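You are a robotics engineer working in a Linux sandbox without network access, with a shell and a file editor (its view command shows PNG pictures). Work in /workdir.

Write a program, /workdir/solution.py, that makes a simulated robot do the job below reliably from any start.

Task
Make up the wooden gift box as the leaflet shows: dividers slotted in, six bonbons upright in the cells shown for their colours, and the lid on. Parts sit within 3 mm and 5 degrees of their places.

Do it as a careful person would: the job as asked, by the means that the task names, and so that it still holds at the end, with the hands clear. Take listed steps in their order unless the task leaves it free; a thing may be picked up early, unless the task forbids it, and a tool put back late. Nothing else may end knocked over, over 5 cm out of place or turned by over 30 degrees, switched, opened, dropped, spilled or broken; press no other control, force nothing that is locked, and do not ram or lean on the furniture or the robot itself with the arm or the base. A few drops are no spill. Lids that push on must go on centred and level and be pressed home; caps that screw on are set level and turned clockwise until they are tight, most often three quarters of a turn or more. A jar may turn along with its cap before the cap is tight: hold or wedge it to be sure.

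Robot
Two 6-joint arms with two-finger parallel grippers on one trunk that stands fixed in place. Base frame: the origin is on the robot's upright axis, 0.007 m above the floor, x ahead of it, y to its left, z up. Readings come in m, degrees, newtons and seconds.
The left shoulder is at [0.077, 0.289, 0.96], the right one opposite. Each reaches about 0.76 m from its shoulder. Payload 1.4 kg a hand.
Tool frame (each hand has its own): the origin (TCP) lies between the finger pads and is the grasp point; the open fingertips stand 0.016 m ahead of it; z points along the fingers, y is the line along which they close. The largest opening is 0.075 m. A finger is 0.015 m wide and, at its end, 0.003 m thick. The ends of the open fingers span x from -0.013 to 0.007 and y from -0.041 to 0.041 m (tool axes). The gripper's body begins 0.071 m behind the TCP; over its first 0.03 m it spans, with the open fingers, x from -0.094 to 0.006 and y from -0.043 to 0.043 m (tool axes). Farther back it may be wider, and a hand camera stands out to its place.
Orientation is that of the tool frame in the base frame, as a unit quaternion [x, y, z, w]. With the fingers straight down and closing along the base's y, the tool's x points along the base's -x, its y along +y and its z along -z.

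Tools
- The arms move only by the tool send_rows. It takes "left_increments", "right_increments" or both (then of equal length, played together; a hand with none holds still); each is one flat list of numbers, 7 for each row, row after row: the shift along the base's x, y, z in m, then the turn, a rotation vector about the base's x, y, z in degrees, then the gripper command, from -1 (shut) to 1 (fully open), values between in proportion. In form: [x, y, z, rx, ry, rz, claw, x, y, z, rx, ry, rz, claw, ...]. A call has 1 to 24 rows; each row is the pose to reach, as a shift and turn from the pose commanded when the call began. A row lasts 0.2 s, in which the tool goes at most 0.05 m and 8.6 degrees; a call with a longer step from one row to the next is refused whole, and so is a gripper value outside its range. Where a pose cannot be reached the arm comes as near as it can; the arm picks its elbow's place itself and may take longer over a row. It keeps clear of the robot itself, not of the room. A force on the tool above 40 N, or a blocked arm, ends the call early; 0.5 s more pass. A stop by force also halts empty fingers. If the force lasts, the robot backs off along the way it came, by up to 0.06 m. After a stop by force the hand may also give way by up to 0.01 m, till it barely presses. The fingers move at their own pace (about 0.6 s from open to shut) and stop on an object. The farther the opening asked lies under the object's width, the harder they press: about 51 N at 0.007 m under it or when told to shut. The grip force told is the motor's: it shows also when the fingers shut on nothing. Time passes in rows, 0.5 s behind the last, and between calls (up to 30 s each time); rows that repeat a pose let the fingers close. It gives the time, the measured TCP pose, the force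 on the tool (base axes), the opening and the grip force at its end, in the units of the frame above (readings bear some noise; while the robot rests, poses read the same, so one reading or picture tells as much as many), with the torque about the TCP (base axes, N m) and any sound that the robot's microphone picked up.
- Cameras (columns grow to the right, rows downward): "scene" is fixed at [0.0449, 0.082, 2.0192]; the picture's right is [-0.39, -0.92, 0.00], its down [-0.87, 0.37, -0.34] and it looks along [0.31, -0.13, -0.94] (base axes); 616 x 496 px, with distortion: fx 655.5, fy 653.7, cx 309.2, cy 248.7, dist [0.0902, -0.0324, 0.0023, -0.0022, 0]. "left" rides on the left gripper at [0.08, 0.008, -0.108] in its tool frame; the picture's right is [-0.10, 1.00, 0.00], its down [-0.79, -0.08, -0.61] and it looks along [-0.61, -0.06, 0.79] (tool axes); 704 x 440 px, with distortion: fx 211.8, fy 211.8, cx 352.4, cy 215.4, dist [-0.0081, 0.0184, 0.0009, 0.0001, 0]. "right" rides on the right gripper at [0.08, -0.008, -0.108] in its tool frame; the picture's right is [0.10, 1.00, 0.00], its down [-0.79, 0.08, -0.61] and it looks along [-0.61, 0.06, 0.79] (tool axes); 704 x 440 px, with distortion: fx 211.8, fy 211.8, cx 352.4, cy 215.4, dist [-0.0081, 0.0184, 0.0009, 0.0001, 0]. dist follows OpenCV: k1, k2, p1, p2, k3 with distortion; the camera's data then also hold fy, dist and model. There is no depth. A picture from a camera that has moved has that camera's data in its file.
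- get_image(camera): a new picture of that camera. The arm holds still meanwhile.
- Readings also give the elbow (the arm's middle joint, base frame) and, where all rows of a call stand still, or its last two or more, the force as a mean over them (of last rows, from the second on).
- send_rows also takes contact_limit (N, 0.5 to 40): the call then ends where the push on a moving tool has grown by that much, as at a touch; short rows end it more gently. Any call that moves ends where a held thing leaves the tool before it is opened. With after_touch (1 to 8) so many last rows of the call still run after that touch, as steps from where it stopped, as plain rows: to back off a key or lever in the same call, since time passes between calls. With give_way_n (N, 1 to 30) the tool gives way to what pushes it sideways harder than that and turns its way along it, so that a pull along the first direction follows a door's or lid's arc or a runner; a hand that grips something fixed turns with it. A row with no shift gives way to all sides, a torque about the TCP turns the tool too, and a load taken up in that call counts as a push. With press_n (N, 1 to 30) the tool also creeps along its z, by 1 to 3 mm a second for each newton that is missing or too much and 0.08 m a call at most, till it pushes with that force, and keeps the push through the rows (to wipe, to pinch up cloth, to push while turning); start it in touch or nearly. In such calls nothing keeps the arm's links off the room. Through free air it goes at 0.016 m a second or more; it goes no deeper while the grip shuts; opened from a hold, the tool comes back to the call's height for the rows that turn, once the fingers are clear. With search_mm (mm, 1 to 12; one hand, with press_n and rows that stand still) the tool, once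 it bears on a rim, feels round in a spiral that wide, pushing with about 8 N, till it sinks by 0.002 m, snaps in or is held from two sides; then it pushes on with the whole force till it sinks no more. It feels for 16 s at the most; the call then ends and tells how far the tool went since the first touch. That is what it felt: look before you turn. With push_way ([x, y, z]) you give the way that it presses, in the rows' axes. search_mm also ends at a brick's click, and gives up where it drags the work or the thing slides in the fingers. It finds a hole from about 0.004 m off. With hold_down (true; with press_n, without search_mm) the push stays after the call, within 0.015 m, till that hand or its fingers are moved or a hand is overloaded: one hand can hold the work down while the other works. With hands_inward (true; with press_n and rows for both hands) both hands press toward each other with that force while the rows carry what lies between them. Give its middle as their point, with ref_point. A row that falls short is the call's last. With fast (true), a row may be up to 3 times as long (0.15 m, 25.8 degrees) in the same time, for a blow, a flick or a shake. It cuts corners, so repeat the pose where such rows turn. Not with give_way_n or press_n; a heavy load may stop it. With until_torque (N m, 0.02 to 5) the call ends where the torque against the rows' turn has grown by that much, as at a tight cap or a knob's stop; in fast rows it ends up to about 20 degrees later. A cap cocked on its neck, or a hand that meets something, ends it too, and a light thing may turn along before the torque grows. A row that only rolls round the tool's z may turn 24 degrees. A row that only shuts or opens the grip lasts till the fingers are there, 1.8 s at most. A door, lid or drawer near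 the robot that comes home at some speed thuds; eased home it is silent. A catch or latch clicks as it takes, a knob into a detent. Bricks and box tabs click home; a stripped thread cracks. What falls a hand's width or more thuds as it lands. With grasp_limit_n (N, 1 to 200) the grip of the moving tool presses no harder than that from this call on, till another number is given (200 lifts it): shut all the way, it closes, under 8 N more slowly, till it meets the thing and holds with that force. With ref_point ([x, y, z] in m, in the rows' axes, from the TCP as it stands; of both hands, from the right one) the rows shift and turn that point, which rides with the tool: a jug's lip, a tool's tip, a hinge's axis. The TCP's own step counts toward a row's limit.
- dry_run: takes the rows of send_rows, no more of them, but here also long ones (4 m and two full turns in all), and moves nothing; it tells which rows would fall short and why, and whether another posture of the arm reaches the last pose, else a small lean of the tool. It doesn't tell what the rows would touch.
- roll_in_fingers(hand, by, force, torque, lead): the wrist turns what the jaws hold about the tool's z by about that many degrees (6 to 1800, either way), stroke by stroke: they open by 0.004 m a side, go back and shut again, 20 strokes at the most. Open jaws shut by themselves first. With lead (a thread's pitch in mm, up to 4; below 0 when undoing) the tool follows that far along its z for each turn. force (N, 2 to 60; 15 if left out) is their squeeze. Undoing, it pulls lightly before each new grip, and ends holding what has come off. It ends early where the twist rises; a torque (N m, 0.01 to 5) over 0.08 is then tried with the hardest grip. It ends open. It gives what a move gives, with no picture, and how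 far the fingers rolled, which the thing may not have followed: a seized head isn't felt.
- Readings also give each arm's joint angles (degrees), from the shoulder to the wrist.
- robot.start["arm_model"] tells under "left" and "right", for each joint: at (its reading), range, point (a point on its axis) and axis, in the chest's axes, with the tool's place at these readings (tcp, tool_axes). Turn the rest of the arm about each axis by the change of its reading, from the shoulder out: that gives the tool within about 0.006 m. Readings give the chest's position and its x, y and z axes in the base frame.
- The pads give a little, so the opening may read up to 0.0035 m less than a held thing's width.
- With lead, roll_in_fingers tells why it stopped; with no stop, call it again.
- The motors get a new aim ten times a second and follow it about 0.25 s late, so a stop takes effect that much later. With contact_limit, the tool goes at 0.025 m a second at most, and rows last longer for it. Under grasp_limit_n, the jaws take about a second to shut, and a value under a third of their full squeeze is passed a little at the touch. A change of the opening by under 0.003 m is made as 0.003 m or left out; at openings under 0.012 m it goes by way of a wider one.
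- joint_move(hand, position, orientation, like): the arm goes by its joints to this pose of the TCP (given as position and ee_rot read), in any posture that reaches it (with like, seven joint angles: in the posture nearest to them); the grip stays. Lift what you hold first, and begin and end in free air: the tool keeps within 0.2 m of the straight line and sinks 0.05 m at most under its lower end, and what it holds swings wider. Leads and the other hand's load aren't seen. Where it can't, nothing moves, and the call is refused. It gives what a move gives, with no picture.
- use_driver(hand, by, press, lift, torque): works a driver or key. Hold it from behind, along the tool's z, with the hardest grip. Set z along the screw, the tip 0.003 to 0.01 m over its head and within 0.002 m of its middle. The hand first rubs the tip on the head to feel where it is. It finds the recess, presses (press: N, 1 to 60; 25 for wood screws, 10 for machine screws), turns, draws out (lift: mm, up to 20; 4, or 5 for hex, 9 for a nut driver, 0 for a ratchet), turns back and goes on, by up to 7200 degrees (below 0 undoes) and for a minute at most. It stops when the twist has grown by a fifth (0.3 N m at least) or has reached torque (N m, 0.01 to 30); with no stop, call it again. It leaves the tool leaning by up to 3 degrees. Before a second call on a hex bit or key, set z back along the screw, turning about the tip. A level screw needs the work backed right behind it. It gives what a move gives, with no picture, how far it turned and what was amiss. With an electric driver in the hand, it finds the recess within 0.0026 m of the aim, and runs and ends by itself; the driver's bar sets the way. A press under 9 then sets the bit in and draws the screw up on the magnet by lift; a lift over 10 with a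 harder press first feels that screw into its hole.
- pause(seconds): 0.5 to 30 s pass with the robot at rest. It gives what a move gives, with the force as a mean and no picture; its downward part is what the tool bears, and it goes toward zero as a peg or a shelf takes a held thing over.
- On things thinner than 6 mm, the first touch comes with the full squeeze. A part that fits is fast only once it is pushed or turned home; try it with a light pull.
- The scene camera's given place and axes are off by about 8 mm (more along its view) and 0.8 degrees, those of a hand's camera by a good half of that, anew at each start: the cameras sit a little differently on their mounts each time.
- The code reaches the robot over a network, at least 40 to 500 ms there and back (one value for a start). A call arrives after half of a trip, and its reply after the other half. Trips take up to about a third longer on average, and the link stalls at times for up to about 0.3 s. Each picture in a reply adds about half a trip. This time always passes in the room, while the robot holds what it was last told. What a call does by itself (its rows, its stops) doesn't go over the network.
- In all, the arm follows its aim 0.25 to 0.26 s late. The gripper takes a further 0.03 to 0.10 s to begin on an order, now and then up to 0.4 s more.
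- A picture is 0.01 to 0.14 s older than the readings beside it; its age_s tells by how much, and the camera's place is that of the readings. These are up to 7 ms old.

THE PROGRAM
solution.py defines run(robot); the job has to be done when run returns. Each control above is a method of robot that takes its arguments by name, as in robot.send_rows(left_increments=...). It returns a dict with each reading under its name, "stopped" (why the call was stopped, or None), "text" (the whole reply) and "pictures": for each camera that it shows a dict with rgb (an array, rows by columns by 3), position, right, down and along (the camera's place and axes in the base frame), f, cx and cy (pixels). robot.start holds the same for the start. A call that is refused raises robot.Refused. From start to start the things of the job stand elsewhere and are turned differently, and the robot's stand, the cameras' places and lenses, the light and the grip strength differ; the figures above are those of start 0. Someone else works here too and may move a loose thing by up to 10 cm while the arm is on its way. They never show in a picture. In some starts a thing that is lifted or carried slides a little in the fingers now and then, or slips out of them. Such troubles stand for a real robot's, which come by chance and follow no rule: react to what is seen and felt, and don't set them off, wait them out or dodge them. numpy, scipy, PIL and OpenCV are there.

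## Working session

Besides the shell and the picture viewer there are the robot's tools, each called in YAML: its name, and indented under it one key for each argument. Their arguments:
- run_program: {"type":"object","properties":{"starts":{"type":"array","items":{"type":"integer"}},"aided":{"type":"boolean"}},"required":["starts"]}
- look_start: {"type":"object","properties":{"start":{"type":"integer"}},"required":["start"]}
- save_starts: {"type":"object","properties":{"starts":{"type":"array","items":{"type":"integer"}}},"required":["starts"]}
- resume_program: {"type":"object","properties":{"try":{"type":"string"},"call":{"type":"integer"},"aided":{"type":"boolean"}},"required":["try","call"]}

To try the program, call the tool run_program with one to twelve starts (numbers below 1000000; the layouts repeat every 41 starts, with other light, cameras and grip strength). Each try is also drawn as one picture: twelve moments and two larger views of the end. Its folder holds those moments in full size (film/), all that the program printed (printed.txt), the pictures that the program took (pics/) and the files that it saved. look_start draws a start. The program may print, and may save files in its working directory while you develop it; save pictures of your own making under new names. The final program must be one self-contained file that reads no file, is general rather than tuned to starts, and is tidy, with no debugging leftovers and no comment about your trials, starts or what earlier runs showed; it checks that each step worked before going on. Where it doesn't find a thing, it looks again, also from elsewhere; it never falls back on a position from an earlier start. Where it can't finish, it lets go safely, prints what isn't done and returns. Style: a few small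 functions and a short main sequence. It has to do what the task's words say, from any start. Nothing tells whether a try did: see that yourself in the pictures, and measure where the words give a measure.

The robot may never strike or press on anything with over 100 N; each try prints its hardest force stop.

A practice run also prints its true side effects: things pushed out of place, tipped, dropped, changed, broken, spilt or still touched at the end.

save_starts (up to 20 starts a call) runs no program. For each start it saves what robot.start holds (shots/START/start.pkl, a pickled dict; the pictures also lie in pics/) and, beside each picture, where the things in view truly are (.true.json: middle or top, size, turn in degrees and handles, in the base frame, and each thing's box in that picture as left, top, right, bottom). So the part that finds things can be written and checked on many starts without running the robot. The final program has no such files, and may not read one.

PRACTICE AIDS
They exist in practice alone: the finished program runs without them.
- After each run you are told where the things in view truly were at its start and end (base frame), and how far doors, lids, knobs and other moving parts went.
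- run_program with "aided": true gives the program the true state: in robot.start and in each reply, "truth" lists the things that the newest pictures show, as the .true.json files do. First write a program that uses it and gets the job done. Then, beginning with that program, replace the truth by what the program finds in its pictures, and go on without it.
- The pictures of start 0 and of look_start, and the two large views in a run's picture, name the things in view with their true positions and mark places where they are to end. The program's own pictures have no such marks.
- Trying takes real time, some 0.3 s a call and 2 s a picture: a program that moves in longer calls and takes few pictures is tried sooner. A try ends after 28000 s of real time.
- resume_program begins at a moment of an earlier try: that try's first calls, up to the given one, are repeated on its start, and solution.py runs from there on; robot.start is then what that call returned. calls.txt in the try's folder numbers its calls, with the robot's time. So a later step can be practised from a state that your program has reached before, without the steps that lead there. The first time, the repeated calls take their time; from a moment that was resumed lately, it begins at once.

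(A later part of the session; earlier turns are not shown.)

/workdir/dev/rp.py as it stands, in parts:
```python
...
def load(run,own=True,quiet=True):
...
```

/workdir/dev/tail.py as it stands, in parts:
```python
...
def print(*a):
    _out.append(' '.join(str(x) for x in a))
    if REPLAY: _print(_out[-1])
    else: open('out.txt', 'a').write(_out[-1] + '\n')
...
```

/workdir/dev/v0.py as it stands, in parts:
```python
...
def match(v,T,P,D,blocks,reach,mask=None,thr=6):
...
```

```bash
cd /workdir && cat src/g_steps.py
```

```text
# ---------------------------------------------------------------------------------- handling

ROUGHLY = (2.5, 2.5, 3, 3, 3, 3)
CLOSELY = (1.5, 1.3, 1.5, 2, 2, 1.5)
EXACTLY = (0.9, 0.9, 1.8, 2, 1.5, 0.8)


# How far a thing may be found to have shifted and turned in the fingers.
PLAY = {"box": (0.15, 0.2, 1, 0.5, 2, 0.5), "divider": (1.5, 0.2, 0.01, 0.5, 0.01, 0.5),
        "lid": (0.15, 0.2, 1, 0.5, 2, 0.5), "bonbon": (0.15, 0.2, 1, 0.01, 0.01, 0.01)}


def check_grasp(hand, view):
    """See that the thing is still in the fingers, and note if it has slid in them."""
    thing, before = hand.held, hand.tool @ hand.grasp
    if not hand.is_gripping():
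        raise Trouble(f"the {thing.name} is not in the hand")
    with suppress(Trouble):
        frame, quality = fit(view, thing.shape, before, PLAY[thing.kind], pivot=hand.hold.spot)
        points, pixels, _ = view.project(thing.shape, frame)
        if quality > 0.55 and norm(view.pixels(before, points) - pixels, axis=1).max() > 1:
            hand.grasp = inv(hand.tool) @ frame
    if thing.kind == "divider" and abs((inv(before) @ hand.tool @ hand.grasp)[0, 3]) > 1.2:
        raise Trouble(f"the {thing.name} has slid in the fingers")


def observe(bench, hand, goal):
    """Look at the goal, and at what the hand brings to the box."""
    view, before = hand.look(), goal.pose
    if not bench.find(bench.unobstructed(view, hand), goal) or norm(offsets_of(inv(before) @ goal.pose)) > 25:
        raise Trouble(f"the {goal.name} is not where it was")
    if hand.held and goal is bench.box:
        check_grasp(hand, bench.inside(view, hand.held, hand.tool @ hand.grasp))
    return view


def steer(bench, hand, goal, offset, tolerance):
    """Bring what the hand holds, or is about to hold, to this offset from the goal."""
    for lenience in (1, 1, 1.2, 1.4, 1.7, 2, 2):
        before = goal.pose
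        hand.settle(before @ offset @ inv(hand.grasp))
        ray = unit(observe(bench, hand, goal).eye(goal.pose))
        if goal.round and not goal.home:    # only its width tells how far off it is: pool the looks
            goal.place(goal.pose @ pose(ray * dot(ray, (inv(goal.pose) @ before)[:3, 3]) / 2))
        error = offsets_of(inv(goal.pose @ offset) @ hand.tool @ hand.grasp)
        if (abs(error) / tolerance).max() < lenience:
            return
        if error[2] > 5.5:
            break
    raise Trouble(f"the hand does not come into line with the {goal.name}")


def lead(bench, hand, *offsets, step=5, sway=0):
    """Take the held part through these offsets from the box."""
    hand.glide(*[bench.box.pose @ offset @ inv(hand.grasp) for offset in offsets], step=step, sway=sway)


def sink(bench, hand, *offsets, **manner):
    """Lead the held part down through these offsets; tells how far above the last one it stays."""
    lead(bench, hand, *offsets, **manner)
    observe(bench, hand, bench.box)
    height = (inv(bench.box.pose) @ hand.tool @ hand.grasp)[2, 3]
    if height > max(offsets[-1][2, 3] + 4, hand.held.seat[2, 3] + 2.5):
        raise Trouble(f"the {hand.held.name} is caught")
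    return height - offsets[-1][2, 3]


def pick(bench, thing, plan):
    """Take hold of the thing as planned and lift it a little."""
    hand, hold, boxed = plan.hand, plan.hold, thing.home is bench.box
    hand.hold, hand.grasp = hold, inv(hold.tool)
    above = shift(z=36 if boxed else 24) @ plan.facing @ hold.tool
    hand.spread = SNUG if boxed and thing.round else hold.width + (8 if boxed else 16)
    hand.grip(hand.spread)
    bench.go(hand, thing.pose @ above)
    observe(bench, hand, thing)
    hand.glide(thing.pose @ above)
    steer(bench, hand, thing, shift(z=14 * boxed) @ plan.facing, EXACTLY if boxed else CLOSELY)
    if boxed:
        hand.glide(thing.pose @ plan.facing @ hold.tool, step=3)
        observe(bench, hand, thing)
        if (inv(thing.pose) @ hand.tool @ hand.grasp)[2, 3] > 3.5:
            raise Trouble(f"the fingers do not get down to the {thing.name}")
    if thing.round:
        hand.pinch()
    else:
        hand.grip(0)
    if not hand.is_gripping():
        hand.grip(hand.spread, GENTLY)
        if thing.round:
            thing.lose(thing.pose)
        raise Trouble(f"the fingers have missed the {thing.name}")
    error = offsets_of(inv(hand.tool @ hand.grasp @ hold.spot) @ thing.pose @ plan.facing @ hold.spot)
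    hand.grasp = hand.grasp @ hold.spot @ displaced(error * [1, 0, 1, 0, 1, 0]) @ inv(hold.spot)
    hand.held, hand.taken_at = thing, hand.tool
    thing.place(thing.pose)
    bench.shape_rack()
    hand.glide(shift(z=16) @ hand.tool, step=6)


def let_go(hand):
    hand.grip(hand.spread, GENTLY if hand.held.round else 200)
    hand.held = None
    hand.glide(shift(z=45) @ hand.tool)


def comes_free(bench, hand):
    """Draw the hand up out of the box, and go down again if the box has come along."""
    low = hand.tool
    hand.glide(shift(z=45) @ low)
    if bench.find(bench.unobstructed(hand.look(), hand), bench.box):
        return True
    hand.glide(low, step=5)
    return False


def slanted(seat, corner, inward, height, rise=0):
    """A pose over the seat in which one corner hangs lower than the next ones, by this rise."""
    sides = np.sign([*corner, 0])
    x, y = (np.degrees(rise / 2 / reach) if reach else 0 for reach in corner)
    return seat @ pose(height * UP - inward * sides) @ turn(-y, x, about=(*corner, 0))


def square_up(bench, hand):
    """Stand the held divider on top of the rack, which straightens it, and see how it is held."""
    rack, shape, spot = bench.rack, hand.held.shape, hand.hold.spot
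    locate(bench, rack)
    stand = max((shift(-26, 0, RACK_TOP) @ turn(z=angle) @ shift(x=-spot[0, 3]) for angle in (90, -90)),
                key=lambda stand: slack(hand.side, rack.pose @ stand @ hand.hold.tool))
    hand.grasp = inv(hand.hold.tool)
    bench.go(hand, rack.pose @ shift(z=45) @ stand @ hand.hold.tool, height=125)
    observe(bench, hand, rack)
    steer(bench, hand, rack, shift(z=35) @ stand, ROUGHLY)
    hand.glide(rack.pose @ stand @ hand.hold.tool, step=4)
    hand.press(16)
    observe(bench, hand, rack)
    frame = levelled(inv(rack.pose) @ hand.tool @ inv(hand.hold.tool))
    frame = rack.pose @ shift(z=RACK_TOP - frame[2, 3]) @ frame
    view, slips = hand.look(), np.arange(-15, 15, 0.5)
    wood = sample(view.colour("slat"), view.pixels(frame, grid(slips + shape.blocks[0, 0, 0], [0], [0])))
    frame = frame @ shift(x=slips[np.cumsum(wood).argmin()])
    hand.grasp = inv(hand.tool) @ fit(view, shape, frame, (2, 0.3, 0.1, 0.5, 0.1, 0.5), (3, 2, 1.5))[0]


def notch_shift(view, frame):
    """How far from its place the long divider's near notch is seen, as a dark line across it."""
    shifts = np.arange(-8, 4.1, 0.25)
    light = sample(view.tones[..., 0], view.pixels(frame, grid(shifts - CELL_X / 2, [0], [SLAT - 1.2])))
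    return shifts[np.argmin(light - blurred(light, 10).ravel())]


def insert_long(bench, hand, seat):
    """Dip one end into its groove and draw it to the groove's back, so that the other end fits."""
    at = partial(slanted, shift(z=RIM - FLOOR) @ seat, (-LONG, 0))
    steer(bench, hand, bench.box, at(1.4, 4, 10), EXACTLY)
    sink(bench, hand, at(1.4, -3.5, 10), at(-3, -4, 10), step=1, sway=1)
    if all(sink(bench, hand, at(-2, -6, 10), at(-6, -14, 10), step=0.7, sway=1.2) > 1.3 for _ in range(3)):
        raise Trouble("the long divider rests on the rim")
    if abs(notch_shift(hand.look(), hand.tool @ hand.grasp)) > 2.2:
        raise Trouble("the long divider has turned in the fingers")
    sink(bench, hand, at(0, -17), shift(z=-2.5) @ seat, step=2.5)
    let_go(hand)


def insert_short(bench, hand, seat):
    """Slip the divider between the walls end first, then set its notch over the long one's."""
    at = partial(slanted, shift(z=RIM - FLOOR) @ seat, (-SHORT, 0))
    steer(bench, hand, bench.box, at(5, 5, 12), ROUGHLY)
    sink(bench, hand, at(5, -6, 12), at(-3, -6, 12), at(-7, -6, 6), at(-7, -8), step=3)
    steer(bench, hand, bench.box, shift(z=SLAT + 4) @ seat, (2, 0.9, 2.5, 2, 2, 1))
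    sink(bench, hand, shift(z=6) @ seat, step=1.2, sway=1.2)
    sink(bench, hand, shift(z=-2.5) @ seat, step=3)
    let_go(hand)


def insert_bonbon(bench, hand, seat):
    """Lower the bonbon into the middle of its cell."""
    bonbon = hand.held
    steer(bench, hand, bench.box, shift(z=22) @ seat, (2.5, 1.3, 3, 3, 3, 3))
    steer(bench, hand, bench.box, shift(z=2.4) @ seat, (0.7, 0.6, 1.2, 3, 3, 3))
    bench.mishaps += hand.squeeze > FIRMLY
    hand.release()
    if not comes_free(bench, hand):
        hand.close_on(bonbon)
        hand.held = bonbon
        raise Trouble("the box has come up with the fingers")


def insert_lid(bench, hand, seat):
    """Dip one corner of the lid's plug into the box, draw it into the corner, and press it home."""
    at = partial(slanted, shift(z=PLUG) @ seat, (-64, -43))
    steer(bench, hand, bench.box, at(3.5, 4, 9), CLOSELY)
    lead(bench, hand, at(3.5, -4, 9), at(-2, -4.5, 9), at(-4, -6.5), step=2.5)
    hand.press(20)
    let_go(hand)


# ------------------------------------------------------------------------------------- steps

def free_places(bench, *movable):
    """Places for the box or its lid once these things are moved, and how tight each one is."""
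    spots = patches(bench.table)

    def cells(frames, points):
        return (moved(frames, points) - spots[0, 0])[..., 1::-1] / PATCH

    for thing in movable:
        bench.bare |= (abs(moved(inv(thing.pose), spots)[..., :2]) < (82, 60)).all(-1) & (bench.top > 0)
    free = np.uint8(bench.bare)
    for thing in [bench.box, bench.rack] + bench.parts:
        if (thing.home or thing) not in movable:
            cv2.fillConvexPoly(free, cv2.convexHull(np.int32(cells(thing.pose, thing.shape.points).round())), 0)
    room = PATCH * cv2.distanceTransform(free, cv2.DIST_L2, 5)
    middles = spots[::2, ::2][room[::2, ::2] > 55]
    places = np.concatenate([pose(middles) @ turn(z=angle) for angle in range(0, 360, 15)])
    gaps = sample(room, cells(places, dots(ring(72, 50, 0)))).min(1)
    return places[gaps > 14], np.maximum(35 - gaps[gaps > 14], 0) / 4


def filling_costs(bench, places):
    return sum(least_costs(bench.hands, part, places @ part.seat) * (0.3 if part.round else 1)
               for part in bench.parts if not part.done)


def best_place(bench, *movable):
    """The free place at which the box is filled most easily, and what that costs."""
    places, costs = free_places(bench, *movable)
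    carrying = least_costs(bench.hands, bench.box, places)
    costs += filling_costs(bench, places) + np.where(carrying < 100, 3 + carrying / 10, np.inf)
    costs += norm((places - bench.box.pose)[:, :2, 3], axis=1) / 200
    return min(zip(costs, places), key=lambda choice: choice[0], default=(np.inf, None))


def carry(bench, thing, place):
    """Set the box or the lid down at another place on the table."""
    locate(bench, thing)
    plan = best_plan(bench.hands, thing, place)
    hand = plan.hand
    if not hand.held:
        pick(bench, thing, plan)
        hand.grasp = hand.grasp @ inv(plan.facing)
        hand.hold = plan.hold._replace(spot=plan.facing @ plan.hold.spot, tool=plan.facing @ plan.hold.tool)
    place = place @ best_plan(bench.hands, thing, place).way
    bench.go(hand, shift(z=14) @ place @ inv(hand.grasp))
    check_grasp(hand, hand.look())
    hand.glide(shift(z=-1) @ place @ inv(hand.grasp), step=3)
    thing.place(place)
    let_go(hand)
    observe(bench, hand, thing)


def make_room(bench):
    """Set the box where the hands can fill it; on a crowded table the lid makes way for it."""
    box, lid = bench.box, bench.parts[-1]
    for thing in [box] + bench.parts:
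        locate(bench, thing)
    staying = filling_costs(bench, np.array([box.pose]))[0]
    moving, place = best_place(bench, box)
    swapping, lid_place = best_place(bench, box, lid)
    if swapping + 10 < min(staying, moving):
        places, costs = free_places(bench, lid)
        costs += least_costs(bench.hands, lid, places) + 100 * (norm((places - lid_place)[:, :2, 3], axis=1) < 185)
        if costs.min(initial=100) < 100:
            persist(carry, bench, lid, places[costs.argmin()])
            moving, place = best_place(bench, box)
    if moving < staying:
        persist(carry, bench, box, place)


def looks_into(bench, hand, cell):
    """Views of a place in the box from several sides, as nearly from above as the arms allow."""
    tilts, yaws = grid(range(0, 41, 5), range(0, 360, 15)).T
    tools = np.array([cell @ turn(z=yaw) @ turn(y=-tilt) for tilt, yaw in zip(tilts, yaws)])
    tools = tools @ DOWN @ shift(-50, 0, -72)
    off_picture = (inv(tools) @ bench.box.pose)[:, 0, 3]
    costs = np.array([strain(one, tools) + tilts / 10 + off_picture / 60 + (one is not hand) for one in bench.hands])
    for _ in range(3):
        which, best = np.unravel_index(costs.argmin(), costs.shape)
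        bench.go(bench.hands[which], tools[best])
        yield observe(bench, bench.hands[which], bench.box)
        costs[:, abs(wrapped(yaws - yaws[best])) < 40] += 5


def looks_at_lid(bench, hand, seat):
    for height in (45, 65, 85):
        bench.go(hand, shift(z=height) @ seat @ hand.hold.tool)
        yield hand.look()


def check_divider(bench, divider, view, seat):
    """How far a divider is seen to be askew; its top is lighter and redder than what lies beside it."""
    box, angles = bench.box, np.arange(-16, 16.1, 0.5)
    points = grid(np.linspace(-0.9, 0.9, 40) * divider.shape.blocks[0, 1, 0], [0, -3.2, 3.2], [SLAT])
    pixels = view.pixels(box.pose @ seat @ [turn(z=angle) for angle in angles], points)
    glow = (sample(view.tones, pixels) @ [0.5, 1, 0]).reshape(len(angles), -1, 3)
    ridge = np.clip(glow @ [1, -0.5, -0.5], -0.3, 0.3).mean(1)
    if ridge.max() < 0.04:
        return None
    divider.place(box.pose @ seat @ turn(z=angles[ridge.argmax()] / 2), box)
    return 0.6 * abs(angles[ridge.argmax()])


def check_bonbon(bench, bonbon, view, seat):
    """How far from the middle of its cell a bonbon is seen to stand."""
    box = bench.box
    view = bench.inside(view, bonbon, box.pose @ seat)
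    guesses = box.pose @ seat @ pose(grid([0, -4, 4], [0, -4, 4], [0]))
    frame, quality = best_match(view, bonbon.shape, guesses, (3, 3, 3, 0.01, 0.01, 0.01))
    if frame is None or norm((frame - guesses[0])[:2, 3]) > 15:
        return None
    spot, eye = (inv(box.pose @ seat) @ frame)[:3, 3], view.eye(frame) - 15 * UP
    x, y, _ = spot - eye * spot[2] / eye[2]
    if abs(y) > abs(x):     # if it has to be taken again, then from the sides where there is room
        seat, x, y = seat @ turn(z=90), y, -x
    bonbon.place(box.pose @ seat @ shift(x, np.clip(y, -0.7, 0.7)), box)
    return np.hypot(x, y) if quality > 0.7 else None    # one that has tipped over matches poorly


def check_lid(bench, lid, view, seat):
    """How far the lid is seen to stand proud or to slope."""
    seat = bench.box.pose @ seat
    frame, _ = best_match(view, LID, [seat], (3, 3, 3, 2, 2, 2))
    if frame is None:
        return None
    lid.place(frame)
    return max((inv(seat) @ frame)[2, 3], lean(inv(seat) @ frame))


def misfit(bench, part):
    """How far a part that has been put in is seen to be from its seat, in mm or degrees."""
    locate(bench, bench.box)
    hand, seat = part.plan.hand, part.seat @ part.plan.way
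    for view in (looks_at_lid if part.shape is LID else looks_into)(bench, hand, bench.box.pose @ seat):
        error = part.check(bench, part, view, seat)
        if error is not None:
            return error
    part.lose(bench.box.pose @ part.seat)
    return np.inf


def search_cells(bench, bonbon):
    """Look for a bonbon in the free cells near where it was lost: it may have fallen into one."""
    def distance(cell):
        return norm((bench.box.pose @ cell - bonbon.pose)[:2, 3])

    cells = [part.seat for part in bench.parts if part.round and not part.done]
    for cell in sorted(cells, key=distance):
        for view in looks_into(bench, None, bench.box.pose @ cell) if distance(cell) < 110 else []:
            check_bonbon(bench, bonbon, view, cell)
            if not bonbon.lost:
                return


def put_in(bench, part):
    """Fetch the part, unless a hand holds it already, and set it into its seat."""
    locate(bench, bench.box)
    if part.round and part.lost:
        search_cells(bench, part)
    locate(bench, part)
    if least_costs(bench.hands, part, [bench.box.pose @ part.seat]) >= 100:
        make_room(bench)
    plan = best_plan(bench.hands, part, bench.box.pose @ part.seat)
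    hand, seat = plan.hand, part.seat @ plan.way
    if not hand.held:
        pick(bench, part, plan)
    elif part.kind == "divider":
        square_up(bench, hand)
    above = shift(z=RIM + 14 - seat[2, 3]) @ seat
    bench.go(hand, bench.box.pose @ above @ inv(hand.grasp))
    observe(bench, hand, bench.box)
    steer(bench, hand, bench.box, above, 4)
    part.insert(bench, hand, seat)
    part.plan = plan


def put_back(bench, hand):
    with suppress(Trouble):
        bench.go(hand, shift(z=10) @ hand.taken_at)
        hand.press(5)
        let_go(hand)


def back_off(bench):
    """Lift the hands clear of everything, and note if one has lost what it held."""
    bench.mishaps += 1
    for hand in bench.hands:
        with suppress(Trouble):
            part, spot = hand.held, (inv(bench.box.pose) @ hand.tool @ hand.grasp)[:3, 3]
            if part in bench.parts and (abs(spot) < (72, 50, RIM)).all() and not comes_free(bench, hand):
                hand.release()
                raise Impossible(f"the {part.name} is stuck in the box")
            if hand.tool[2, 3] < bench.table + 75:
                hand.glide(shift(z=bench.table + 80 - hand.tool[2, 3]) @ hand.tool, step=6)
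        if hand.held:
            hand.close_on(hand.held)
            if not hand.is_gripping():
                hand.held.lose(hand.tool @ hand.grasp)
                if hand.opening > 1:    # it hangs askew
                    put_back(bench, hand)
                hand.held = None


def persist(step, bench, *arguments):
    """Do the step, backing off and trying again when it goes wrong."""
    for _ in range(8):
        try:
            return step(bench, *arguments)
        except Trouble as trouble:
            print("Trying again:", trouble)
            back_off(bench)
    raise Impossible("a step went wrong too often")


def install(bench, part):
    """Put the part in, and again until it is seen to sit well; tells whether it had to be handled."""
    for tries, allowed in enumerate((2.5, 2.1, 2.3, 2.5, 2.7, 2.9)):
        if tries:
            persist(put_in, bench, part)
        part.done = part.plan is not None and persist(misfit, bench, part) < allowed
        if part.done:
            return tries > 0
        bench.mishaps += part.plan is not None
    raise Impossible(f"the {part.name} will not sit in its place")


def fill(bench, parts):
    """Install the parts in order; go over those put in before after any mishap, and at the end."""
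    for _ in range(25):
        bench.mishaps = 0
        handled = [install(bench, part) for part in parts if not bench.mishaps]
        if not any(handled) and not bench.mishaps:
            return
    raise Impossible("the parts keep nudging each other")


def stand_clear(bench):
    """Set down what a hand may still hold where it came from, and take both hands away."""
    for hand in bench.hands:
        if hand.held:
            put_back(bench, hand)
        with suppress(Trouble):
            hand.travel(station(hand, PARKED), bench.table + 110)
```

```bash
cd /workdir && python3 dev/t73.py 045_start234; ls runs/045_start234 | head -20; cat dev/t73.py | head -60; cat dev/w.py; cat dev/tail.py
```

```text
234 4.4 2.6 3.5 4.6 2.8 4.0 2.8 3.7 3.4
1.0 0 9.0 0.0 | 1.5 0 9.0 0.0 | 2.0 0 9.0 0.0 | 2.5 3 2.6 3.0 | 3.0 1 3.6 3.6 | 3.5 2 3.5 5.7 | 4.0 1 4.4 4.4 | 4.5 0 9.0 0.0 | 
30.0 0 
30.3 0 
30.6 2 [2.6 2.7 2.8]
30.9 6 [3.4 3.8 4.5]
31.2 1 [2.8 2.8 2.8]
31.5 0 
31.8 0 
calls.txt
film
film.png
log.pkl
out.txt
pics
printed.txt
solution.py
import sys,glob,pickle,numpy as np
P=[];D=[]
for d in sorted(sum([glob.glob(f'/workdir/runs/{a}*') for a in sys.argv[1:]],[])):
    s,log=pickle.load(open(d+'/log.pkl','rb'));prev={};mine=[]
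    for name,kw,r in log:
        if name!='send_rows': continue
        h=[k for k in kw if k.endswith('increments')][0][:-11];claw=(kw[h+'_increments'][-1]+1)*37.5
        w,g=r[h+'_gripper_width']*1e3,r[h+'_grip_force']
        if kw.get('grasp_limit_n')==1 and 25<w<33:
            if claw==0 and prev[h][0]>0: P.append((prev[h][1],w,g));mine.append(g);last=(w,g)
            elif claw>0 and prev[h][0]==0 and not prev[h][3]: D.append((*last,prev[h][2]))
        prev[h]=(claw,w,g,'grasp_limit_n' in kw)
    print(d[23:],*mine)
P=np.array(P);D=np.array(D)
for a in np.arange(1,5,.5):
    s=(D[:,1]>=a)&(D[:,1]<a+.5);print(a,s.sum(),D[s,2].min(initial=9),D[s,2].max(initial=0),end=' | ')
print()
for a in np.arange(30,32,.3):
    s=(P[:,0]>=a)&(P[:,0]<a+.3);print('%.1f'%a,s.sum(),np.percentile(P[s,2],[10,50,90]).round(1) if s.any() else '')
import pickle,glob,sys
s,log=pickle.load(open(glob.glob(f'/workdir/runs/*{sys.argv[1]}/log.pkl')[0],'rb'))
for i in range(int(sys.argv[2]),min(len(log),int(sys.argv[3]))+1):
    name,kw,o=log[i-1]
    for n in('left','right'):
        if n+'_increments' in kw: print(i,len(kw[n+'_increments'])//7,'claw %.1f'%((kw[n+'_increments'][-1]+1)*37.5),kw.get('grasp_limit_n',''),'w %.1f'%(o[n+'_gripper_width']*1e3),'g',o[n+'_grip_force'],'F',o[n+'_wrist_force'],'z %.1f'%(o[n+'_position'][2]*1e3))


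# ---- development only
import pickle as _pk, traceback as _tb, time as _time
np.set_printoptions(precision=1, suppress=True, linewidth=200)
REPLAY = False; _print = print; _out = []
def print(*a):
    _out.append(' '.join(str(x) for x in a))
    if REPLAY: _print(_out[-1])
    else: open('out.txt', 'a').write(_out[-1] + '\n')
class _Rec:
    def __init__(s, r): s.r = r; s.start = r.start; s.Refused = r.Refused; s.log = []; s.n = 0; s.truth = {}; s.t = 0
    def _do(s, name, kw):
        o = getattr(s.r, name)(**kw); s.n += 1
        c = dict(o)
        if c.get('pictures'): c['pictures'] = {k: {a: b for a, b in p.items() if a != 'rgb'} for k, p in c['pictures'].items()}
        s.log.append((name, kw, c)); s.t = o.get('t', s.t)
        if name == 'get_image': s.truth = o.get('truth', [])
        else:
            s.last = o; t = o['text']
            if o['stopped'] or 'reach' in t or 'sound' in t or 'heard' in t or 'thud' in t or 'click' in t: print('   #%d TEXT' % s.n, [l for l in t.split('\n') if not l.startswith(('left_', 'right_', 'chest', 't:'))])
        return o
    def send_rows(s, **kw): return s._do('send_rows', kw)
    def get_image(s, **kw): return s._do('get_image', kw)
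    def pause(s, **kw): return s._do('pause', kw)
_run = run
def run(robot):
    global REC
    REC = _Rec(robot); t0 = _time.process_time()
    try: _run(REC)
    except Exception: print(_tb.format_exc())
    print('END calls', REC.n, 'pics', sum(l[0] == 'get_image' for l in REC.log), 't', REC.t, 'cpu %.0f' % (_time.process_time() - t0))
    _print('\n'.join(l[-160:] for l in _out if l[:1] != ' ')[-120:])
    if not REPLAY: _pk.dump((robot.start, REC.log), open('log.pkl', 'wb'))
def _tp(t): return pose(np.array(t['centre']) * 1e3) @ turn(z=t['yaw'])
def _true(name, near):
    c = [t for t in REC.truth if name in t['name'] and (name != 'box' or t['name'] == 'wooden gift box')]
    return min(c, key=lambda t: norm(_tp(t)[:3, 3] - near[:3, 3])) if c else None
def _wrap(name, before=None, after=None):
    if name not in globals(): return
    f = globals()[name]
    def g(*a, **k):
        if before: before(*a, **k)
        r = f(*a, **k)
        if after: after(r, *a, **k)
        return r
    globals()[name] = g
_Q = {}
def _inbox(bench, thing, frame, seat=None):
    b, p = _true('box', bench.box.pose), _true(thing.name, frame)
    if not (b and p): return ''
    B = _tp(b) @ shift(z=-20); B = B @ turn(z=180 * round(heading(inv(B) @ bench.box.pose) / 180))
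    h = 12.5 if thing.round else 14 if thing.name == 'lid' else 9
    return 'T%s %s' % (moved(inv(B @ (_Q['seat'] if seat is None else seat)), [_tp(p)[:3, 3]])[0] - [0, 0, h], p['tilt'])
def _obs(r, bench, hand, goal, *a, **k):
    f = hand.tool @ hand.grasp
    q = lambda t: '%.2f' % max([x[1] for x in _Q.get(id(t.shape), [(0, 0)])])
    F = np.array(REC.last[hand.name + '_wrist_force']).round().astype(int)
    if hand.held and goal is bench.box:
        print('  #%d' % REC.n, offsets_of(inv(goal.pose @ _Q['seat']) @ f), _inbox(bench, hand.held, f), 'q', q(goal), q(hand.held), 'slid', offsets_of(inv(hand.hold.spot) @ hand.hold.tool @ hand.grasp @ hand.hold.spot)[[0, 2, 4]], 'F%d' % F[2], 'w%.1f' % hand.opening)
    else: print('  #%d' % REC.n, goal.name, offsets_of(inv(goal.pose @ _Q['facing']) @ f), 'q', q(goal), 'F', F, 'z %.1f' % (goal.pose[2, 3] - bench.table))
def _pick(bench, thing, plan):
    _Q.update(facing=plan.facing, hold=plan.hold.tool, seat=thing.seat @ plan.way)
    print(' PICK #%d' % REC.n, thing.name, plan.hand.name, 'at', thing.pose[:3, 3], 'tilt %.0f yaw %.0f' % (np.degrees(np.arcsin(plan.hold.tool[0, 2])), heading(thing.pose @ plan.facing @ plan.hold.tool)), 'to yaw %.0f' % heading(bench.box.pose @ _Q['seat'] @ plan.hold.tool), 'roll %.0f' % np.degrees(plan.hold.tool[2, 1]))
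def _fit(r, view, shape, *a, **k):
    if _Q.get('view') is not view.picture:
        for key in [key for key in _Q if isinstance(key, int)]: del _Q[key]
    _Q['view'] = view.picture; _Q.setdefault(id(shape), []).append(r)
    if REPLAY and (not KEEP or view.picture['n'] in KEEP): FITS.setdefault(view.picture['n'], [view]).append((shape, *r))
FITS = {}; KEEP = set()
_wrap('observe', after=_obs); _wrap('pick', before=_pick); _wrap('fit', after=_fit)
_wrap('carry', before=lambda b, t, p: print(' CARRY', t.name, offsets_of(t.pose)[[0, 1, 5]].astype(int), offsets_of(p)[[0, 1, 5]].astype(int)))
_wrap('survey', after=lambda r, b, *a: print(' SURVEY #%d table %.1f' % (REC.n, b.table), [h.errors for h in b.hands], 'missing', [p.name for p in b.parts if p.lost]))
def _bp(plan, hands, thing, seat): _Q.update(seat=thing.seat @ plan.way)
_wrap('best_plan', after=_bp); _wrap('back_off', before=lambda *a: print(' BACK #%d' % REC.n))
def _seat(r, b, p):
    S = p.seat @ p.plan.way; f, q = max(_Q.get(id(p.shape), [(p.pose, 0)]), key=lambda x: x[1])
    print(' SEAT #%d' % REC.n, p.name, '%.1f' % r, offsets_of(inv(b.box.pose @ S) @ f)[:2 if p.round else 6], _inbox(b, p, p.pose, S), '%.2f' % q)
_wrap('misfit', after=_seat)
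_wrap('square_up', after=lambda r, b, h: print(' SQUARED #%d' % REC.n, offsets_of(h.hold.tool @ h.grasp)))
```

```bash
cd /workdir && grep -n -v '^  #' runs/045_start234/out.txt | tail -32 | cut -c1-200; cat dev/s; sed -n '/PICK.*purple/,/SEAT.*purple/p' runs/045_start234/out.txt | cut -c1-190
```

```text
56: PICK #160 brown bonbon right at [456.2 -91.9 742.2] tilt 15 yaw 1 to yaw 0 roll 0
65: SEAT #186 brown bonbon 0.6 [-0.4  1.2] T[0.5 1.4 0.5] 0 0.85
66: PICK #186 pink bonbon right at [ 575.1 -148.   742.2] tilt 15 yaw -14 to yaw 90 roll 8
75: SEAT #214 pink bonbon 0.4 [-0.7 -0.2] T[-0.2  0.3  0.5] 0 1.00
76: PICK #214 orange bonbon right at [572.1 -88.9 742.2] tilt 20 yaw 32 to yaw 91 roll -8
86: SEAT #245 orange bonbon 1.0 [ 0.3 -1.2] T[ 1.2 -1.3  0.5] 0 0.98
88: SEAT #247 long divider 0.3 [-0.   0.   0.  -0.  -0.  -0.2] T[-1.  0.  0.] 0 0.00
90: SEAT #251 short divider 0.6 [ 0.  -0.   0.   0.  -0.   0.5] T[-0.4  1.2  0. ] 0 0.00
92: SEAT #254 short divider 0.3 [-0.   0.   0.  -0.  -0.   0.3] T[-0.6  0.8  0. ] 0 0.00
94: SEAT #259 green bonbon 0.9 [ 1.2 -0. ] T[1.  0.8 0.5] 0 1.00
96: SEAT #261 brown bonbon 0.7 [-0.4  1.3] T[0.5 1.4 0.5] 0 0.85
98: SEAT #264 pink bonbon 0.4 [-0.7 -0.2] T[-0.2  0.3  0.5] 0 0.98
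100: SEAT #269 orange bonbon 1.1 [ 0.3 -1.2] T[ 1.2 -1.3  0.5] 0 0.94
101: PICK #269 white bonbon right at [ 630.9 -143.3  742.2] tilt 30 yaw 2 to yaw 0 roll 0
114: SEAT #306 white bonbon 1.7 [-0.7  1.5] T[-0.4  1.6  0.5] 0 0.93
115: PICK #306 purple bonbon right at [515.2 -91.2 742.2] tilt 15 yaw 1 to yaw 91 roll -8
125: SEAT #335 purple bonbon 2.2 [ 0.7 -1.6] T[ 1.  -1.8  0.5] 1 0.90
126: PICK #335 purple bonbon right at [423.8  19.1 744.7] tilt 15 yaw 0 to yaw 90 roll -8
138: SEAT #368 purple bonbon 1.3 [1. 1.] T[1.  0.2 0.5] 1 0.85
140: SEAT #372 long divider 0.0 [ 0.  0. -0. -0. -0. -0.] T[-1.  0.  0.] 0 0.00
142: SEAT #374 short divider 0.3 [ 0.   0.   0.   0.  -0.   0.2] T[-0.4  1.2  0. ] 0 0.00
144: SEAT #377 short divider 0.9 [-0.   0.  -0.  -0.   0.   0.8] T[-0.6  0.8  0. ] 0 0.00
146: SEAT #382 green bonbon 0.9 [ 1.2 -0.1] T[ 1.  -0.2  0.5] 0 0.98
148: SEAT #384 brown bonbon 0.5 [-0.4  1. ] T[0.5 1.4 0.5] 0 0.87
150: SEAT #387 pink bonbon 0.5 [-0.8 -0.4] T[-0.2 -0.7  0.5] 0 1.00
152: SEAT #392 orange bonbon 1.0 [ 0.4 -1.2] T[ 0.2 -1.3  0.5] 0 0.98
154: SEAT #397 white bonbon 1.7 [-0.2  1.3] T[-0.4  1.6  0.5] 0 0.96
156: SEAT #399 purple bonbon 1.3 [1.8 2.2] T[1.  0.2 0.5] 1 0.94
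157: PICK #399 lid left at [644.6 250.1 738.1] tilt 0 yaw -4 to yaw -0 roll 0
163:   #417 TEXT ["left joints allow a turn about the tool's z of: [160.0, -80.0]", "stopped in row 10 (left hand): the force on the tool changed by as much as was asked; the commanded pose now lies o
164: SEAT #422 lid 0.6 [-2.5  2.7 -0.2  0.4  0.4  0.1] T[-1.   1.   0.5] 0 0.91
165:END calls 424 pics 142 t 976.8 cpu 42
#!/bin/sh
/workdir/dev/o $1 | awk -v a=$2 -v b=$3 '{ if (match($0,/#[0-9]+/)) n=substr($0,RSTART+1,RLENGTH-1)+0; if (n>=a && n<=b) print }' | grep -v TEXT | cut -c1-125
 PICK #306 purple bonbon right at [515.2 -91.2 742.2] tilt 15 yaw 1 to yaw 91 roll -8
  #310 purple bonbon [ 3.6  5.  24.6  0.   0.4  0.3] q 0.98 F [-2 -1  0] z 4.1
  #313 purple bonbon [ 0.1 -0.2  0.8  0.   0.3 -0. ] q 0.93 F [0 1 0] z 3.6
  #319 [ 1.   0.7 46.2  0.2 -0.  -0. ] T[ 2.   0.2 44.5] 2 q 0.99 0.69 slid [ 0.3  0.9 -0.1] F0 w23.8
  #321 [ 2.  -1.6 50.9 -0.3 -0.1 -0.1] T[ 3.  -1.8 48.5] 2 q 0.99 0.69 slid [ 0.3  0.9 -0.1] F1 w23.8
  #323 [ 0.2  0.5 20.8  0.3  0.2 -0.1] T[ 1.   0.2 18.5] 2 q 0.97 0.00 slid [ 0.3  0.9 -0.1] F0 w23.8
  #325 [ 0.4 -0.8  2.9  0.1  0.1  0.1] T[ 2.  -0.8  0.5] 1 q 0.99 0.00 slid [ 0.3  0.9 -0.1] F-1 w23.9
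  #327 [-1.3  0.9  2.1  0.2  0.2 -0.1] T[0.  1.2 0.5] 1 q 0.97 0.00 slid [ 0.3  0.9 -0.1] F-1 w24.1
  #329 [-0.4 -0.2  2.6  0.1  0.2 -0.1] T[1.  0.2 1.5] 1 q 0.97 0.00 slid [ 0.3  0.9 -0.1] F1 w24.1
  #335 box [-12.5   9.1  51.9   1.2  17.   42.8] q 1.00 F [-1 -2  0] z 0.8
 SEAT #335 purple bonbon 2.2 [ 0.7 -1.6] T[ 1.  -1.8  0.5] 1 0.90
 PICK #335 purple bonbon right at [423.8  19.1 744.7] tilt 15 yaw 0 to yaw 90 roll -8
  #339 purple bonbon [-2.4  4.7 37.1  0.2 -0.   0.6] q 0.00 F [-1 -2  0] z 5.0
  #342 purple bonbon [ 0.7  1.4 15.7 -0.1  0.2  0. ] q 0.00 F [ 0 -1  1] z 4.8
  #344 purple bonbon [-1.1 -1.8 12.7 -0.3  0.4 -0.1] q 0.00 F [0 1 0] z 5.2
  #346 purple bonbon [ 0.8 -0.4 14.5 -0.1  0.2 -0.1] q 0.00 F [-2 -3  0] z 4.9
  #348 purple bonbon [ 0.8 -0.4  2.  -0.2  0.3 -0.1] q 0.00 F [0 1 0] z 4.8
  #354 [-1.2  2.3 45.8  0.4  0.4 -0.3] T[ 0.   2.2 47.5] 1 q 0.98 0.74 slid [-1.9 -1.7  0. ] F-1 w27.6
  #356 [-1.1  2.1 45.9  0.4  0.4 -0.1] T[ 0.   2.2 49.5] 1 q 0.98 0.69 slid [-2.  -4.1  0. ] F0 w27.6
  #358 [ 0.6 -0.9 23.1  0.4  0.3 -0.3] T[ 2.  -0.8 27.5] 1 q 0.97 0.88 slid [-2.  -4.1  0. ] F0 w27.6
  #360 [ 0.7 -1.   4.6  0.2  0.2 -0.2] T[ 2.  -0.8  8.5] 1 q 0.98 0.00 slid [-2.  -4.1  0. ] F0 w27.6
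  #362 [-0.4  0.1  2.6  0.2  0.2 -0.2] T[1.  0.2 6.5] 1 q 0.97 0.00 slid [-2.  -4.1  0. ] F0 w27.6
  #368 box [  16.4   -5.2   45.9   21.4   -2.  -136. ] q 1.00 F [-1 -2  0] z 0.7
 SEAT #368 purple bonbon 1.3 [1. 1.] T[1.  0.2 0.5] 1 0.85
```

```bash
cd /workdir && python3 dev/w.py 045_start234 306 332; python3 - <<'E'
import pickle
s,log=pickle.load(open('/workdir/runs/045_start234/log.pkl','rb'))
for i in (314,315,316):
    print(i,log[i-1][2]['t'],log[i-1][2]['text'][-900:].replace('\n',' | ') if i==315 else '')
E
```

```text
307 3 claw 44.4 200 w 44.1 g 0.0 F [1.4, 2.3, -0.3] z 826.9
308 24 claw 44.4  w 44.1 g 0.0 F [2.9, 2.8, 0.3] z 823.2
309 23 claw 44.4  w 44.1 g 0.0 F [-1.5, -1.3, -0.3] z 806.1
311 3 claw 44.4  w 44.1 g 0.1 F [3.5, 2.4, 0.6] z 803.0
312 15 claw 44.4  w 44.1 g 0.1 F [0.1, 0.9, 0.3] z 781.8
314 3 claw 31.2 200 w 31.1 g 0.1 F [-2.1, -0.9, 0.5] z 781.1
315 3 claw 0.0 1 w 27.8 g 3.7 F [2.5, 1.2, 1.5] z 780.1
316 7 claw 0.0  w 27.8 g 4.0 F [1.6, 2.1, 0.0] z 792.2
317 15 claw 0.0  w 23.7 g 6.4 F [1.1, -0.4, -1.2] z 825.1
318 15 claw 0.0  w 23.8 g 6.0 F [1.8, 0.4, -0.1] z 830.8
320 13 claw 0.0  w 23.8 g 5.8 F [-2.9, -1.9, 0.7] z 832.7
322 19 claw 0.0  w 23.8 g 5.7 F [-1.6, -1.5, -0.1] z 803.4
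324 14 claw 0.0  w 23.9 g 5.9 F [0.6, 1.4, -0.7] z 785.7
326 11 claw 0.0  w 24.1 g 6.2 F [-0.1, 0.1, -0.7] z 785.7
328 11 claw 0.0  w 24.1 g 5.7 F [0.8, 0.7, 0.6] z 785.8
330 3 claw 26.9 1 w 27.0 g 0.0 F [-0.9, -1.8, 0.4] z 786.0
331 3 claw 26.9 200 w 27.0 g 0.0 F [-1.3, -1.3, 0.7] z 786.0
332 10 claw 26.9  w 27.0 g 0.0 F [1.3, 0.9, -1.9] z 828.2
314 708.8 
315 710.2 t: 710.2 | left_position: [0.2943, 0.4214, 0.9508] | left_ee_rot: [0.022, 0.999, 0.003, 0.036] | left_wrist_force: [-1.3, -1.0, -0.7] | left_mean force: [-1.3, -0.66, -0.75] | left_moment: [-0.01, -0.03, -0.03] | left_gripper_width: 0.0189 | left_grip_force: 0.2 | left_joint angles: [-24.0, 3.4, 0.0, 107.1, 65.6, 88.5, -26.6] | left_elbow: [0.0931, 0.3148, 1.2238] | right_position: [0.5066, -0.0742, 0.7801] | right_ee_rot: [-0.004, 0.988, -0.046, 0.147] | right_wrist_force: [2.5, 1.2, 1.5] | right_mean force: [2.34, 1.5, 1.57] | right_moment: [0.02, 0.03, 0.04] | right_gripper_width: 0.0278 | right_grip_force: 3.7 | right_joint angles: [28.8, 58.6, 0.0, 62.2, 46.8, 102.6, 26.9] | right_elbow: [0.275, -0.1819, 1.0979] | right joints allow a turn about the tool's z of: [90.0, -150.0] | chest position: [0.0001, 0.0001, 0.96] | chest axes: [[1.0, 0.0, 0.0], [0.0, 1.0, 0.0], [0.0, 0.0, 1.0]]
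316 712.2 
```

```bash
cd /workdir && cat > dev/t80.py <<'E'
import sys,glob,pickle,numpy as np
n=0
for d in sorted(sum([glob.glob(f'/workdir/runs/{a}*') for a in sys.argv[1:]],[])):
    try: s,log=pickle.load(open(d+'/log.pkl','rb'))
    except Exception: continue
    prev={};lim={}
    for i,(name,kw,r) in enumerate(log,1):
        if name!='send_rows': continue
        h=[k for k in kw if k.endswith('increments')][0][:-11];claw=(kw[h+'_increments'][-1]+1)*37.5
        w,g=r[h+'_gripper_width']*1e3,r[h+'_grip_force']
        lim[h]=kw.get('grasp_limit_n',lim.get(h,200))
        if h in prev and lim[h]<10 and claw==0 and prev[h][0]>0 and 22<w<31: n+=1
        if h in prev and lim[h]<10 and claw==0 and prev[h][0]==0 and 20<prev[h][1]<31 and (abs(w-prev[h][1])>0.9 or abs(g-prev[h][2])>1.5):
            print(d[14:],i,'w %.1f->%.1f g %.1f->%.1f'%(prev[h][1],w,prev[h][2],g),'rows',len(kw[h+'_increments'])//7,'since',i-prev[h][3],'z %.0f'%(r[h+'_position'][2]*1e3),(r['stopped'] or '')[:60])
        prev[h]=(claw,w,g,i if 'grasp_limit_n' in kw else prev.get(h,(0,0,0,0))[3])
print(n)
E
python3 dev/t80.py 03 04
```

```text
032_start132 251 w 27.3->27.9 g 4.4->2.7 rows 20 since 2 z 832 
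032_start77 308 w 27.3->25.6 g 5.2->5.4 rows 14 since 2 z 803 
034_start181 152 w 25.2->26.2 g 1.0->5.9 rows 7 since 1 z 791 
034_start181 332 w 28.6->26.5 g 1.1->6.1 rows 7 since 1 z 793 
040_start208 143 w 27.8->0.0 g 3.4->0.0 rows 21 since 5 z 796 stopped in row 21 (right hand): the held thing left the tool
040_start210 173 w 27.5->26.5 g 5.5->5.5 rows 7 since 1 z 775 
040_start229 162 w 27.7->12.0 g 4.5->0.1 rows 15 since 2 z 818 stopped in row 14 (right hand): the held thing left the tool
043_start208 142 w 28.1->29.2 g 3.0->4.4 rows 22 since 4 z 797 
043_start229 347 w 27.6->0.0 g 3.1->40.8 rows 24 since 2 z 816 stopped in row 21 (right hand): the held thing left the tool
043_start229 653 w 26.1->20.4 g 1.1->14.2 rows 7 since 1 z 781 
043_start229 654 w 20.4->20.8 g 14.2->5.1 rows 15 since 2 z 809 
044_start216 170 w 27.8->26.5 g 3.7->4.4 rows 14 since 11 z 773 
044_start223 339 w 27.2->23.8 g 1.7->4.7 rows 7 since 1 z 786 
044_start223 432 w 24.7->0.0 g 2.2->8.1 rows 15 since 2 z 816 stopped in row 9 (right hand): the held thing left the tool;
044_start225 318 w 28.7->24.9 g 1.0->6.9 rows 7 since 1 z 794 
044_start226 352 w 28.4->13.2 g 2.2->0.1 rows 18 since 2 z 825 stopped in row 5 (right hand): the held thing left the tool;
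045_start234 317 w 27.8->23.7 g 4.0->6.4 rows 15 since 2 z 825 
045_start239 146 w 27.9->26.9 g 4.3->5.9 rows 17 since 2 z 823 
045_start239 360 w 28.8->24.6 g 0.9->5.2 rows 10 since 2 z 826 
045_start241 331 w 27.7->8.7 g 2.2->0.0 rows 22 since 2 z 809 stopped in row 9 (right hand): the held thing left the tool;
045_start241 461 w 27.7->0.4 g 3.3->0.0 rows 22 since 2 z 814 stopped in row 16 (right hand): the held thing left the tool
849
```

```bash
cd /workdir && dev/s 045_start241 446 548; grep -n "TEXT" runs/045_start241/out.txt | cut -c1-400 | tail -4; python3 - <<'E'
import pickle
s,log=pickle.load(open('/workdir/runs/045_start241/log.pkl','rb'))
for i,(n,kw,r) in enumerate(log,1):
    if n=='get_image' and i>455:
        print(i,[(t['name'][:22],[round(c*1e3) for c in t['centre']],t['yaw'],t['tilt']) for t in r['truth'] if 'white' in t['name'] or t['name']=='lid'])
E
ls runs/045_start241/pics | tail -22 | tr '\n' ' '
```

```text
 #446 box [-8.6 5.2 48.8 11.1 11.8 -31.1] q 0.98 F [-1 1 1] z 2.1
 SEAT #446 orange bonbon 2.1 [2.3 -0.0] T[1.8 -0.2 0.5] 0 0.93
 PICK #446 white bonbon right at [684.0 -153.9 748.1] tilt 40 yaw 14 to yaw -1 roll 0
 #452 white bonbon [0.4 -2.2 20.3 0.2 -0.0 0.1] q 0.94 F [2 0 1] z 9.4
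 #455 white bonbon [-3.3 0.8 0.5 0.1 -0.1 0.7] q 0.97 F [-3 0 0] z 7.9
 #457 white bonbon [-0.3 0.4 1.3 0.0 0.2 0.4] q 0.97 F [0 0 1] z 8.4
Trying again: the right hand was stopped: stopped in row 16 (right hand): the held thing left the tool; the commanded pose is
 BACK #461
 #465 box [-18.0 15.6 49.4 -10.5 38.2 28.6] q 0.95 F [0 0 0] z 1.4
 #469 box [-15.1 -45.4 51.3 13.1 10.2 -47.1] q 0.95 F [-2 2 0] z 1.2
 #473 box [-59.9 34.9 45.0 -8.7 17.2 102.7] q 0.97 F [2 -2 0] z 3.8
 #475 box [-33.1 19.8 48.6 -10.5 17.4 116.6] q 0.98 F [1 -1 0] z 3.2
 #480 box [17.5 13.2 53.7 -16.1 38.3 43.1] q 0.98 F [-2 -2 -1] z 1.0
 #484 box [27.5 -54.4 54.3 13.0 11.1 -47.1] q 0.98 F [-2 2 0] z 0.8
 PICK #486 white bonbon right at [544.3 -58.1 745.6] tilt 20 yaw 2 to yaw -1 roll 0
Trying again: the white bonbon is not where it was
 BACK #491
 PICK #494 white bonbon right at [540.6 -56.2 745.5] tilt 20 yaw 3 to yaw -1 roll 0
Trying again: the white bonbon is not where it was
 BACK #497
 PICK #500 white bonbon right at [541.5 -55.9 745.6] tilt 20 yaw 3 to yaw -1 roll 0
 #503 white bonbon [-1.1 0.1 23.1 0.4 0.1 0.3] q 0.73 F [0 0 0] z 3.3
 #506 white bonbon [-1.1 -0.6 1.3 0.4 -0.1 0.2] q 0.64 F [-1 0 1] z 3.5
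Trying again: the fingers have missed the white bonbon
 BACK #509
 PICK #514 white bonbon right at [544.7 -59.2 745.1] tilt 20 yaw 3 to yaw -1 roll 0
 #517 white bonbon [2.3 2.0 22.0 0.1 0.3 1.0] q 0.64 F [-1 1 1] z 3.6
 #520 white bonbon [-1.3 -0.4 -0.3 -0.0 0.2 0.3] q 0.64 F [-2 -1 0] z 3.3
Trying again: the fingers have missed the white bonbon
 BACK #527
 PICK #530 white bonbon right at [537.5 -63.5 748.4] tilt 20 yaw 3 to yaw -1 roll 0
Trying again: the white bonbon is not where it was
 BACK #533
 PICK #536 white bonbon right at [536.8 -62.0 748.5] tilt 20 yaw 3 to yaw -1 roll 0
Trying again: the white bonbon is not where it was
 BACK #539
 PICK #542 white bonbon right at [538.0 -62.1 748.3] tilt 20 yaw 3 to yaw -1 roll 0
Trying again: the white bonbon is not where it was
 BACK #545
Stopping, as a step went wrong too often.0 Not in place: white bonbon, purple bonbon, lid
END calls 549 pics 178 t 1211.8 cpu 55
127:   #331 TEXT ["right joints allow a turn about the tool's z of: [140.0, -100.0]", 'stopped in row 9 (right hand): the held thing left the tool; the commanded pose is now the measured one']
184:   #461 TEXT ["right joints allow a turn about the tool's z of: [90.0, -150.0]", 'stopped in row 16 (right hand): the held thing left the tool; the commanded pose is now the measured one']
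207:   #521 TEXT ["right joints allow a turn about the tool's z of: [100.0, -140.0]", 'stopped in row 2 (right hand): the held thing left the tool; the commanded pose is now the measured one']
457 [('white bonbon', [672, -177, 763], 96.0, 0)]
465 [('white bonbon', [531, -75, 761], -52.0, 88)]
469 [('white bonbon', [531, -75, 761], -52.0, 88)]
473 [('white bonbon', [531, -75, 761], -52.0, 88)]
475 [('white bonbon', [531, -75, 761], -52.0, 88)]
480 [('white bonbon', [531, -75, 761], -52.0, 88)]
484 [('white bonbon', [531, -75, 761], -52.0, 88)]
486 [('white bonbon', [531, -75, 761], -52.0, 88)]
491 [('white bonbon', [531, -75, 761], -52.0, 88)]
494 [('white bonbon', [531, -75, 761], -52.0, 88)]
497 [('white bonbon', [531, -75, 761], -52.0, 88)]
500 [('white bonbon', [531, -75, 761], -52.0, 88)]
503 [('white bonbon', [531, -75, 761], -52.0, 88)]
506 [('white bonbon', [531, -75, 761], -52.0, 88)]
512 [('white bonbon', [531, -78, 761], -51.0, 88)]
514 [('white bonbon', [531, -78, 761], -51.0, 88)]
517 [('white bonbon', [531, -78, 761], -51.0, 88)]
520 [('white bonbon', [531, -78, 761], -51.0, 88)]
530 [('white bonbon', [532, -80, 761], -52.0, 88)]
533 [('white bonbon', [532, -80, 761], -52.0, 88)]
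536 [('white bonbon', [532, -80, 761], -52.0, 88)]
539 [('white bonbon', [532, -80, 761], -52.0, 88)]
542 [('white bonbon', [532, -80, 761], -52.0, 88)]
545 [('white bonbon', [532, -80, 761], -52.0, 88)]
558_right.json 558_right.png 565_right.json 565_right.png 567_right.json 567_right.png 570_right.json 570_right.png 573_right.json 573_right.png 583_right.json 583_right.png 586_right.json 586_right.png 589_right.json 589_right.png 592_right.json 592_right.png 596_right.json 596_right.png 599_right.json 599_right.png 
```

```bash
cd /workdir && for n in 026 027 028 029 030 031 032 033 034 035 036 037 038 039 040 041 042 043 044 045; do d=$(ls -d runs/${n}_* 2>/dev/null | head -1); c=$(ls -d runs/${n}_* 2>/dev/null | wc -l); echo $n $c $(grep -h -m1 '^GENTLY' $d/solution.py | cut -c1-14) $(grep -h -m1 '28\.4' $d/solution.py | sed 's/.*holds//' | cut -c1-70); done; grep -l "left the tool" runs/*/out.txt | tr '\n' ' '
```

```text
026 1 GENTLY = 1 ((0, 0, 10), 0, 28.4, 18, tilts),
027 1 GENTLY = 1 ((0, 0, 10), 0, 28.4, 18, tilts),
028 3 GENTLY = 1 ((0, 0, 10), 0, 28.4, 18, tilts),
029 7 GENTLY = 1 ((0, 0, 10), 0, 28.4, 18, tilts),
030 3 GENTLY = 1 ((0, 0, 10), 0, 28.4, 18, tilts),
031 3 GENTLY = 1 ((0, 0, 10), 0, 28.4, 18, tilts),
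032 6 GENTLY = 1 ((0, 0, 10), 0, 28.4, 18, tilts),
033 1
034 10 GENTLY = 1 ((0, 0, 10.5), 0, 28.4, 18, tilts),
035 1 GENTLY = 1 ((0, 0, 10.5), 0, 28.4, 18, tilts),
036 8 GENTLY = 1 ((0, 0, 11.8 - tilt / 16), 0, 28.4, 13, [tilt], roll=roll)]
037 1
038 1
039 1
040 10 GENTLY = 1 ((0, 0, 11.8 - tilt / 16), 0, 28.4, 13, [tilt], roll=roll)]
041 1 g(0,1);g(0,1);g(28.4,1);g(29,1);g(31,1)
042 1
043 2 GENTLY = 1 ((0, 0, 11.8 - tilt / 16), 0, 28.4, 13, [tilt], roll=roll)]
044 10 GENTLY = 1 ((0, 0, 11.8 - tilt / 16), 0, 28.4, 13, [tilt], roll=roll)]
045 10 GENTLY = 1 ((0, 0, 11.8 - tilt / 16), 0, 28.4, 13, [tilt], roll=roll)]
runs/020_start44/out.txt runs/020_start54/out.txt runs/020_start77/out.txt runs/021_start77/out.txt runs/022_start57/out.txt runs/022_start62/out.txt runs/023_start57/out.txt runs/023_start62/out.txt runs/024_start44/out.txt runs/024_start62/out.txt runs/029_start104/out.txt runs/030_start104/out.txt runs/030_start62/out.txt runs/030_start77/out.txt runs/040_start208/out.txt runs/040_start229/out.txt runs/043_start229/out.txt runs/044_start223/out.txt runs/044_start226/out.txt runs/045_start241/out.txt 
```

```bash
cd /workdir && cat > dev/t81.py <<'E'
# slides: per run, per held thing, true minus nominal-in-hand offsets at first/any observation
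import sys,glob,re,numpy as np
num=r'[-\d.e+]+'
for d in sorted(sum([glob.glob(f'/workdir/runs/{a}*') for a in sys.argv[1:]],[])):
    try: L=open(d+'/out.txt').read().split('\n')
    except Exception: continue
    ev=[];cur=None;seen=False
    for l in L:
        m=re.match(r' PICK #(\d+) (\w+) (\w+)?',l)
        if m: cur=m.group(2);seen=False;bon='bonbon' in l
        if 'left the tool' in l and 'TEXT' in l: ev.append('OUT:'+cur[:2]+l.split()[0])
        m=re.match(r'  #(\d+) \[(.*?)\] T\[(.*?)\] (\d+) q .* slid \[(.*?)\] F\S+ w(\S+)',l)
        if m and not seen:
            e=np.array(m.group(2).split(),float);t=np.array(m.group(3).split(),float);s=np.array(m.group(5).split(),float);tilt=int(m.group(4))
            if t[2]<15: continue
            dz=t[2]-e[2]+s[1]
            if abs(dz)>5 or (tilt>6 and e[2]>40) or np.hypot(*(t-e[:3])[:2])>4: ev.append('%s#%s dz%.0f dxy%.0f t%d w%s'%(cur[:2],m.group(1),dz,np.hypot(*(t-e[:3])[:2]),tilt,m.group(6)));seen=True
    if ev: print(d[14:],'; '.join(ev))
E
python3 dev/t81.py 03 04 | cut -c1-170
```

```text
Traceback (most recent call last):
  File "/workdir/dev/t81.py", line 11, in <module>
    if 'left the tool' in l and 'TEXT' in l: ev.append('OUT:'+cur[:2]+l.split()[0])
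                                                              ~~~^^^^
TypeError: 'NoneType' object is not subscriptable
```

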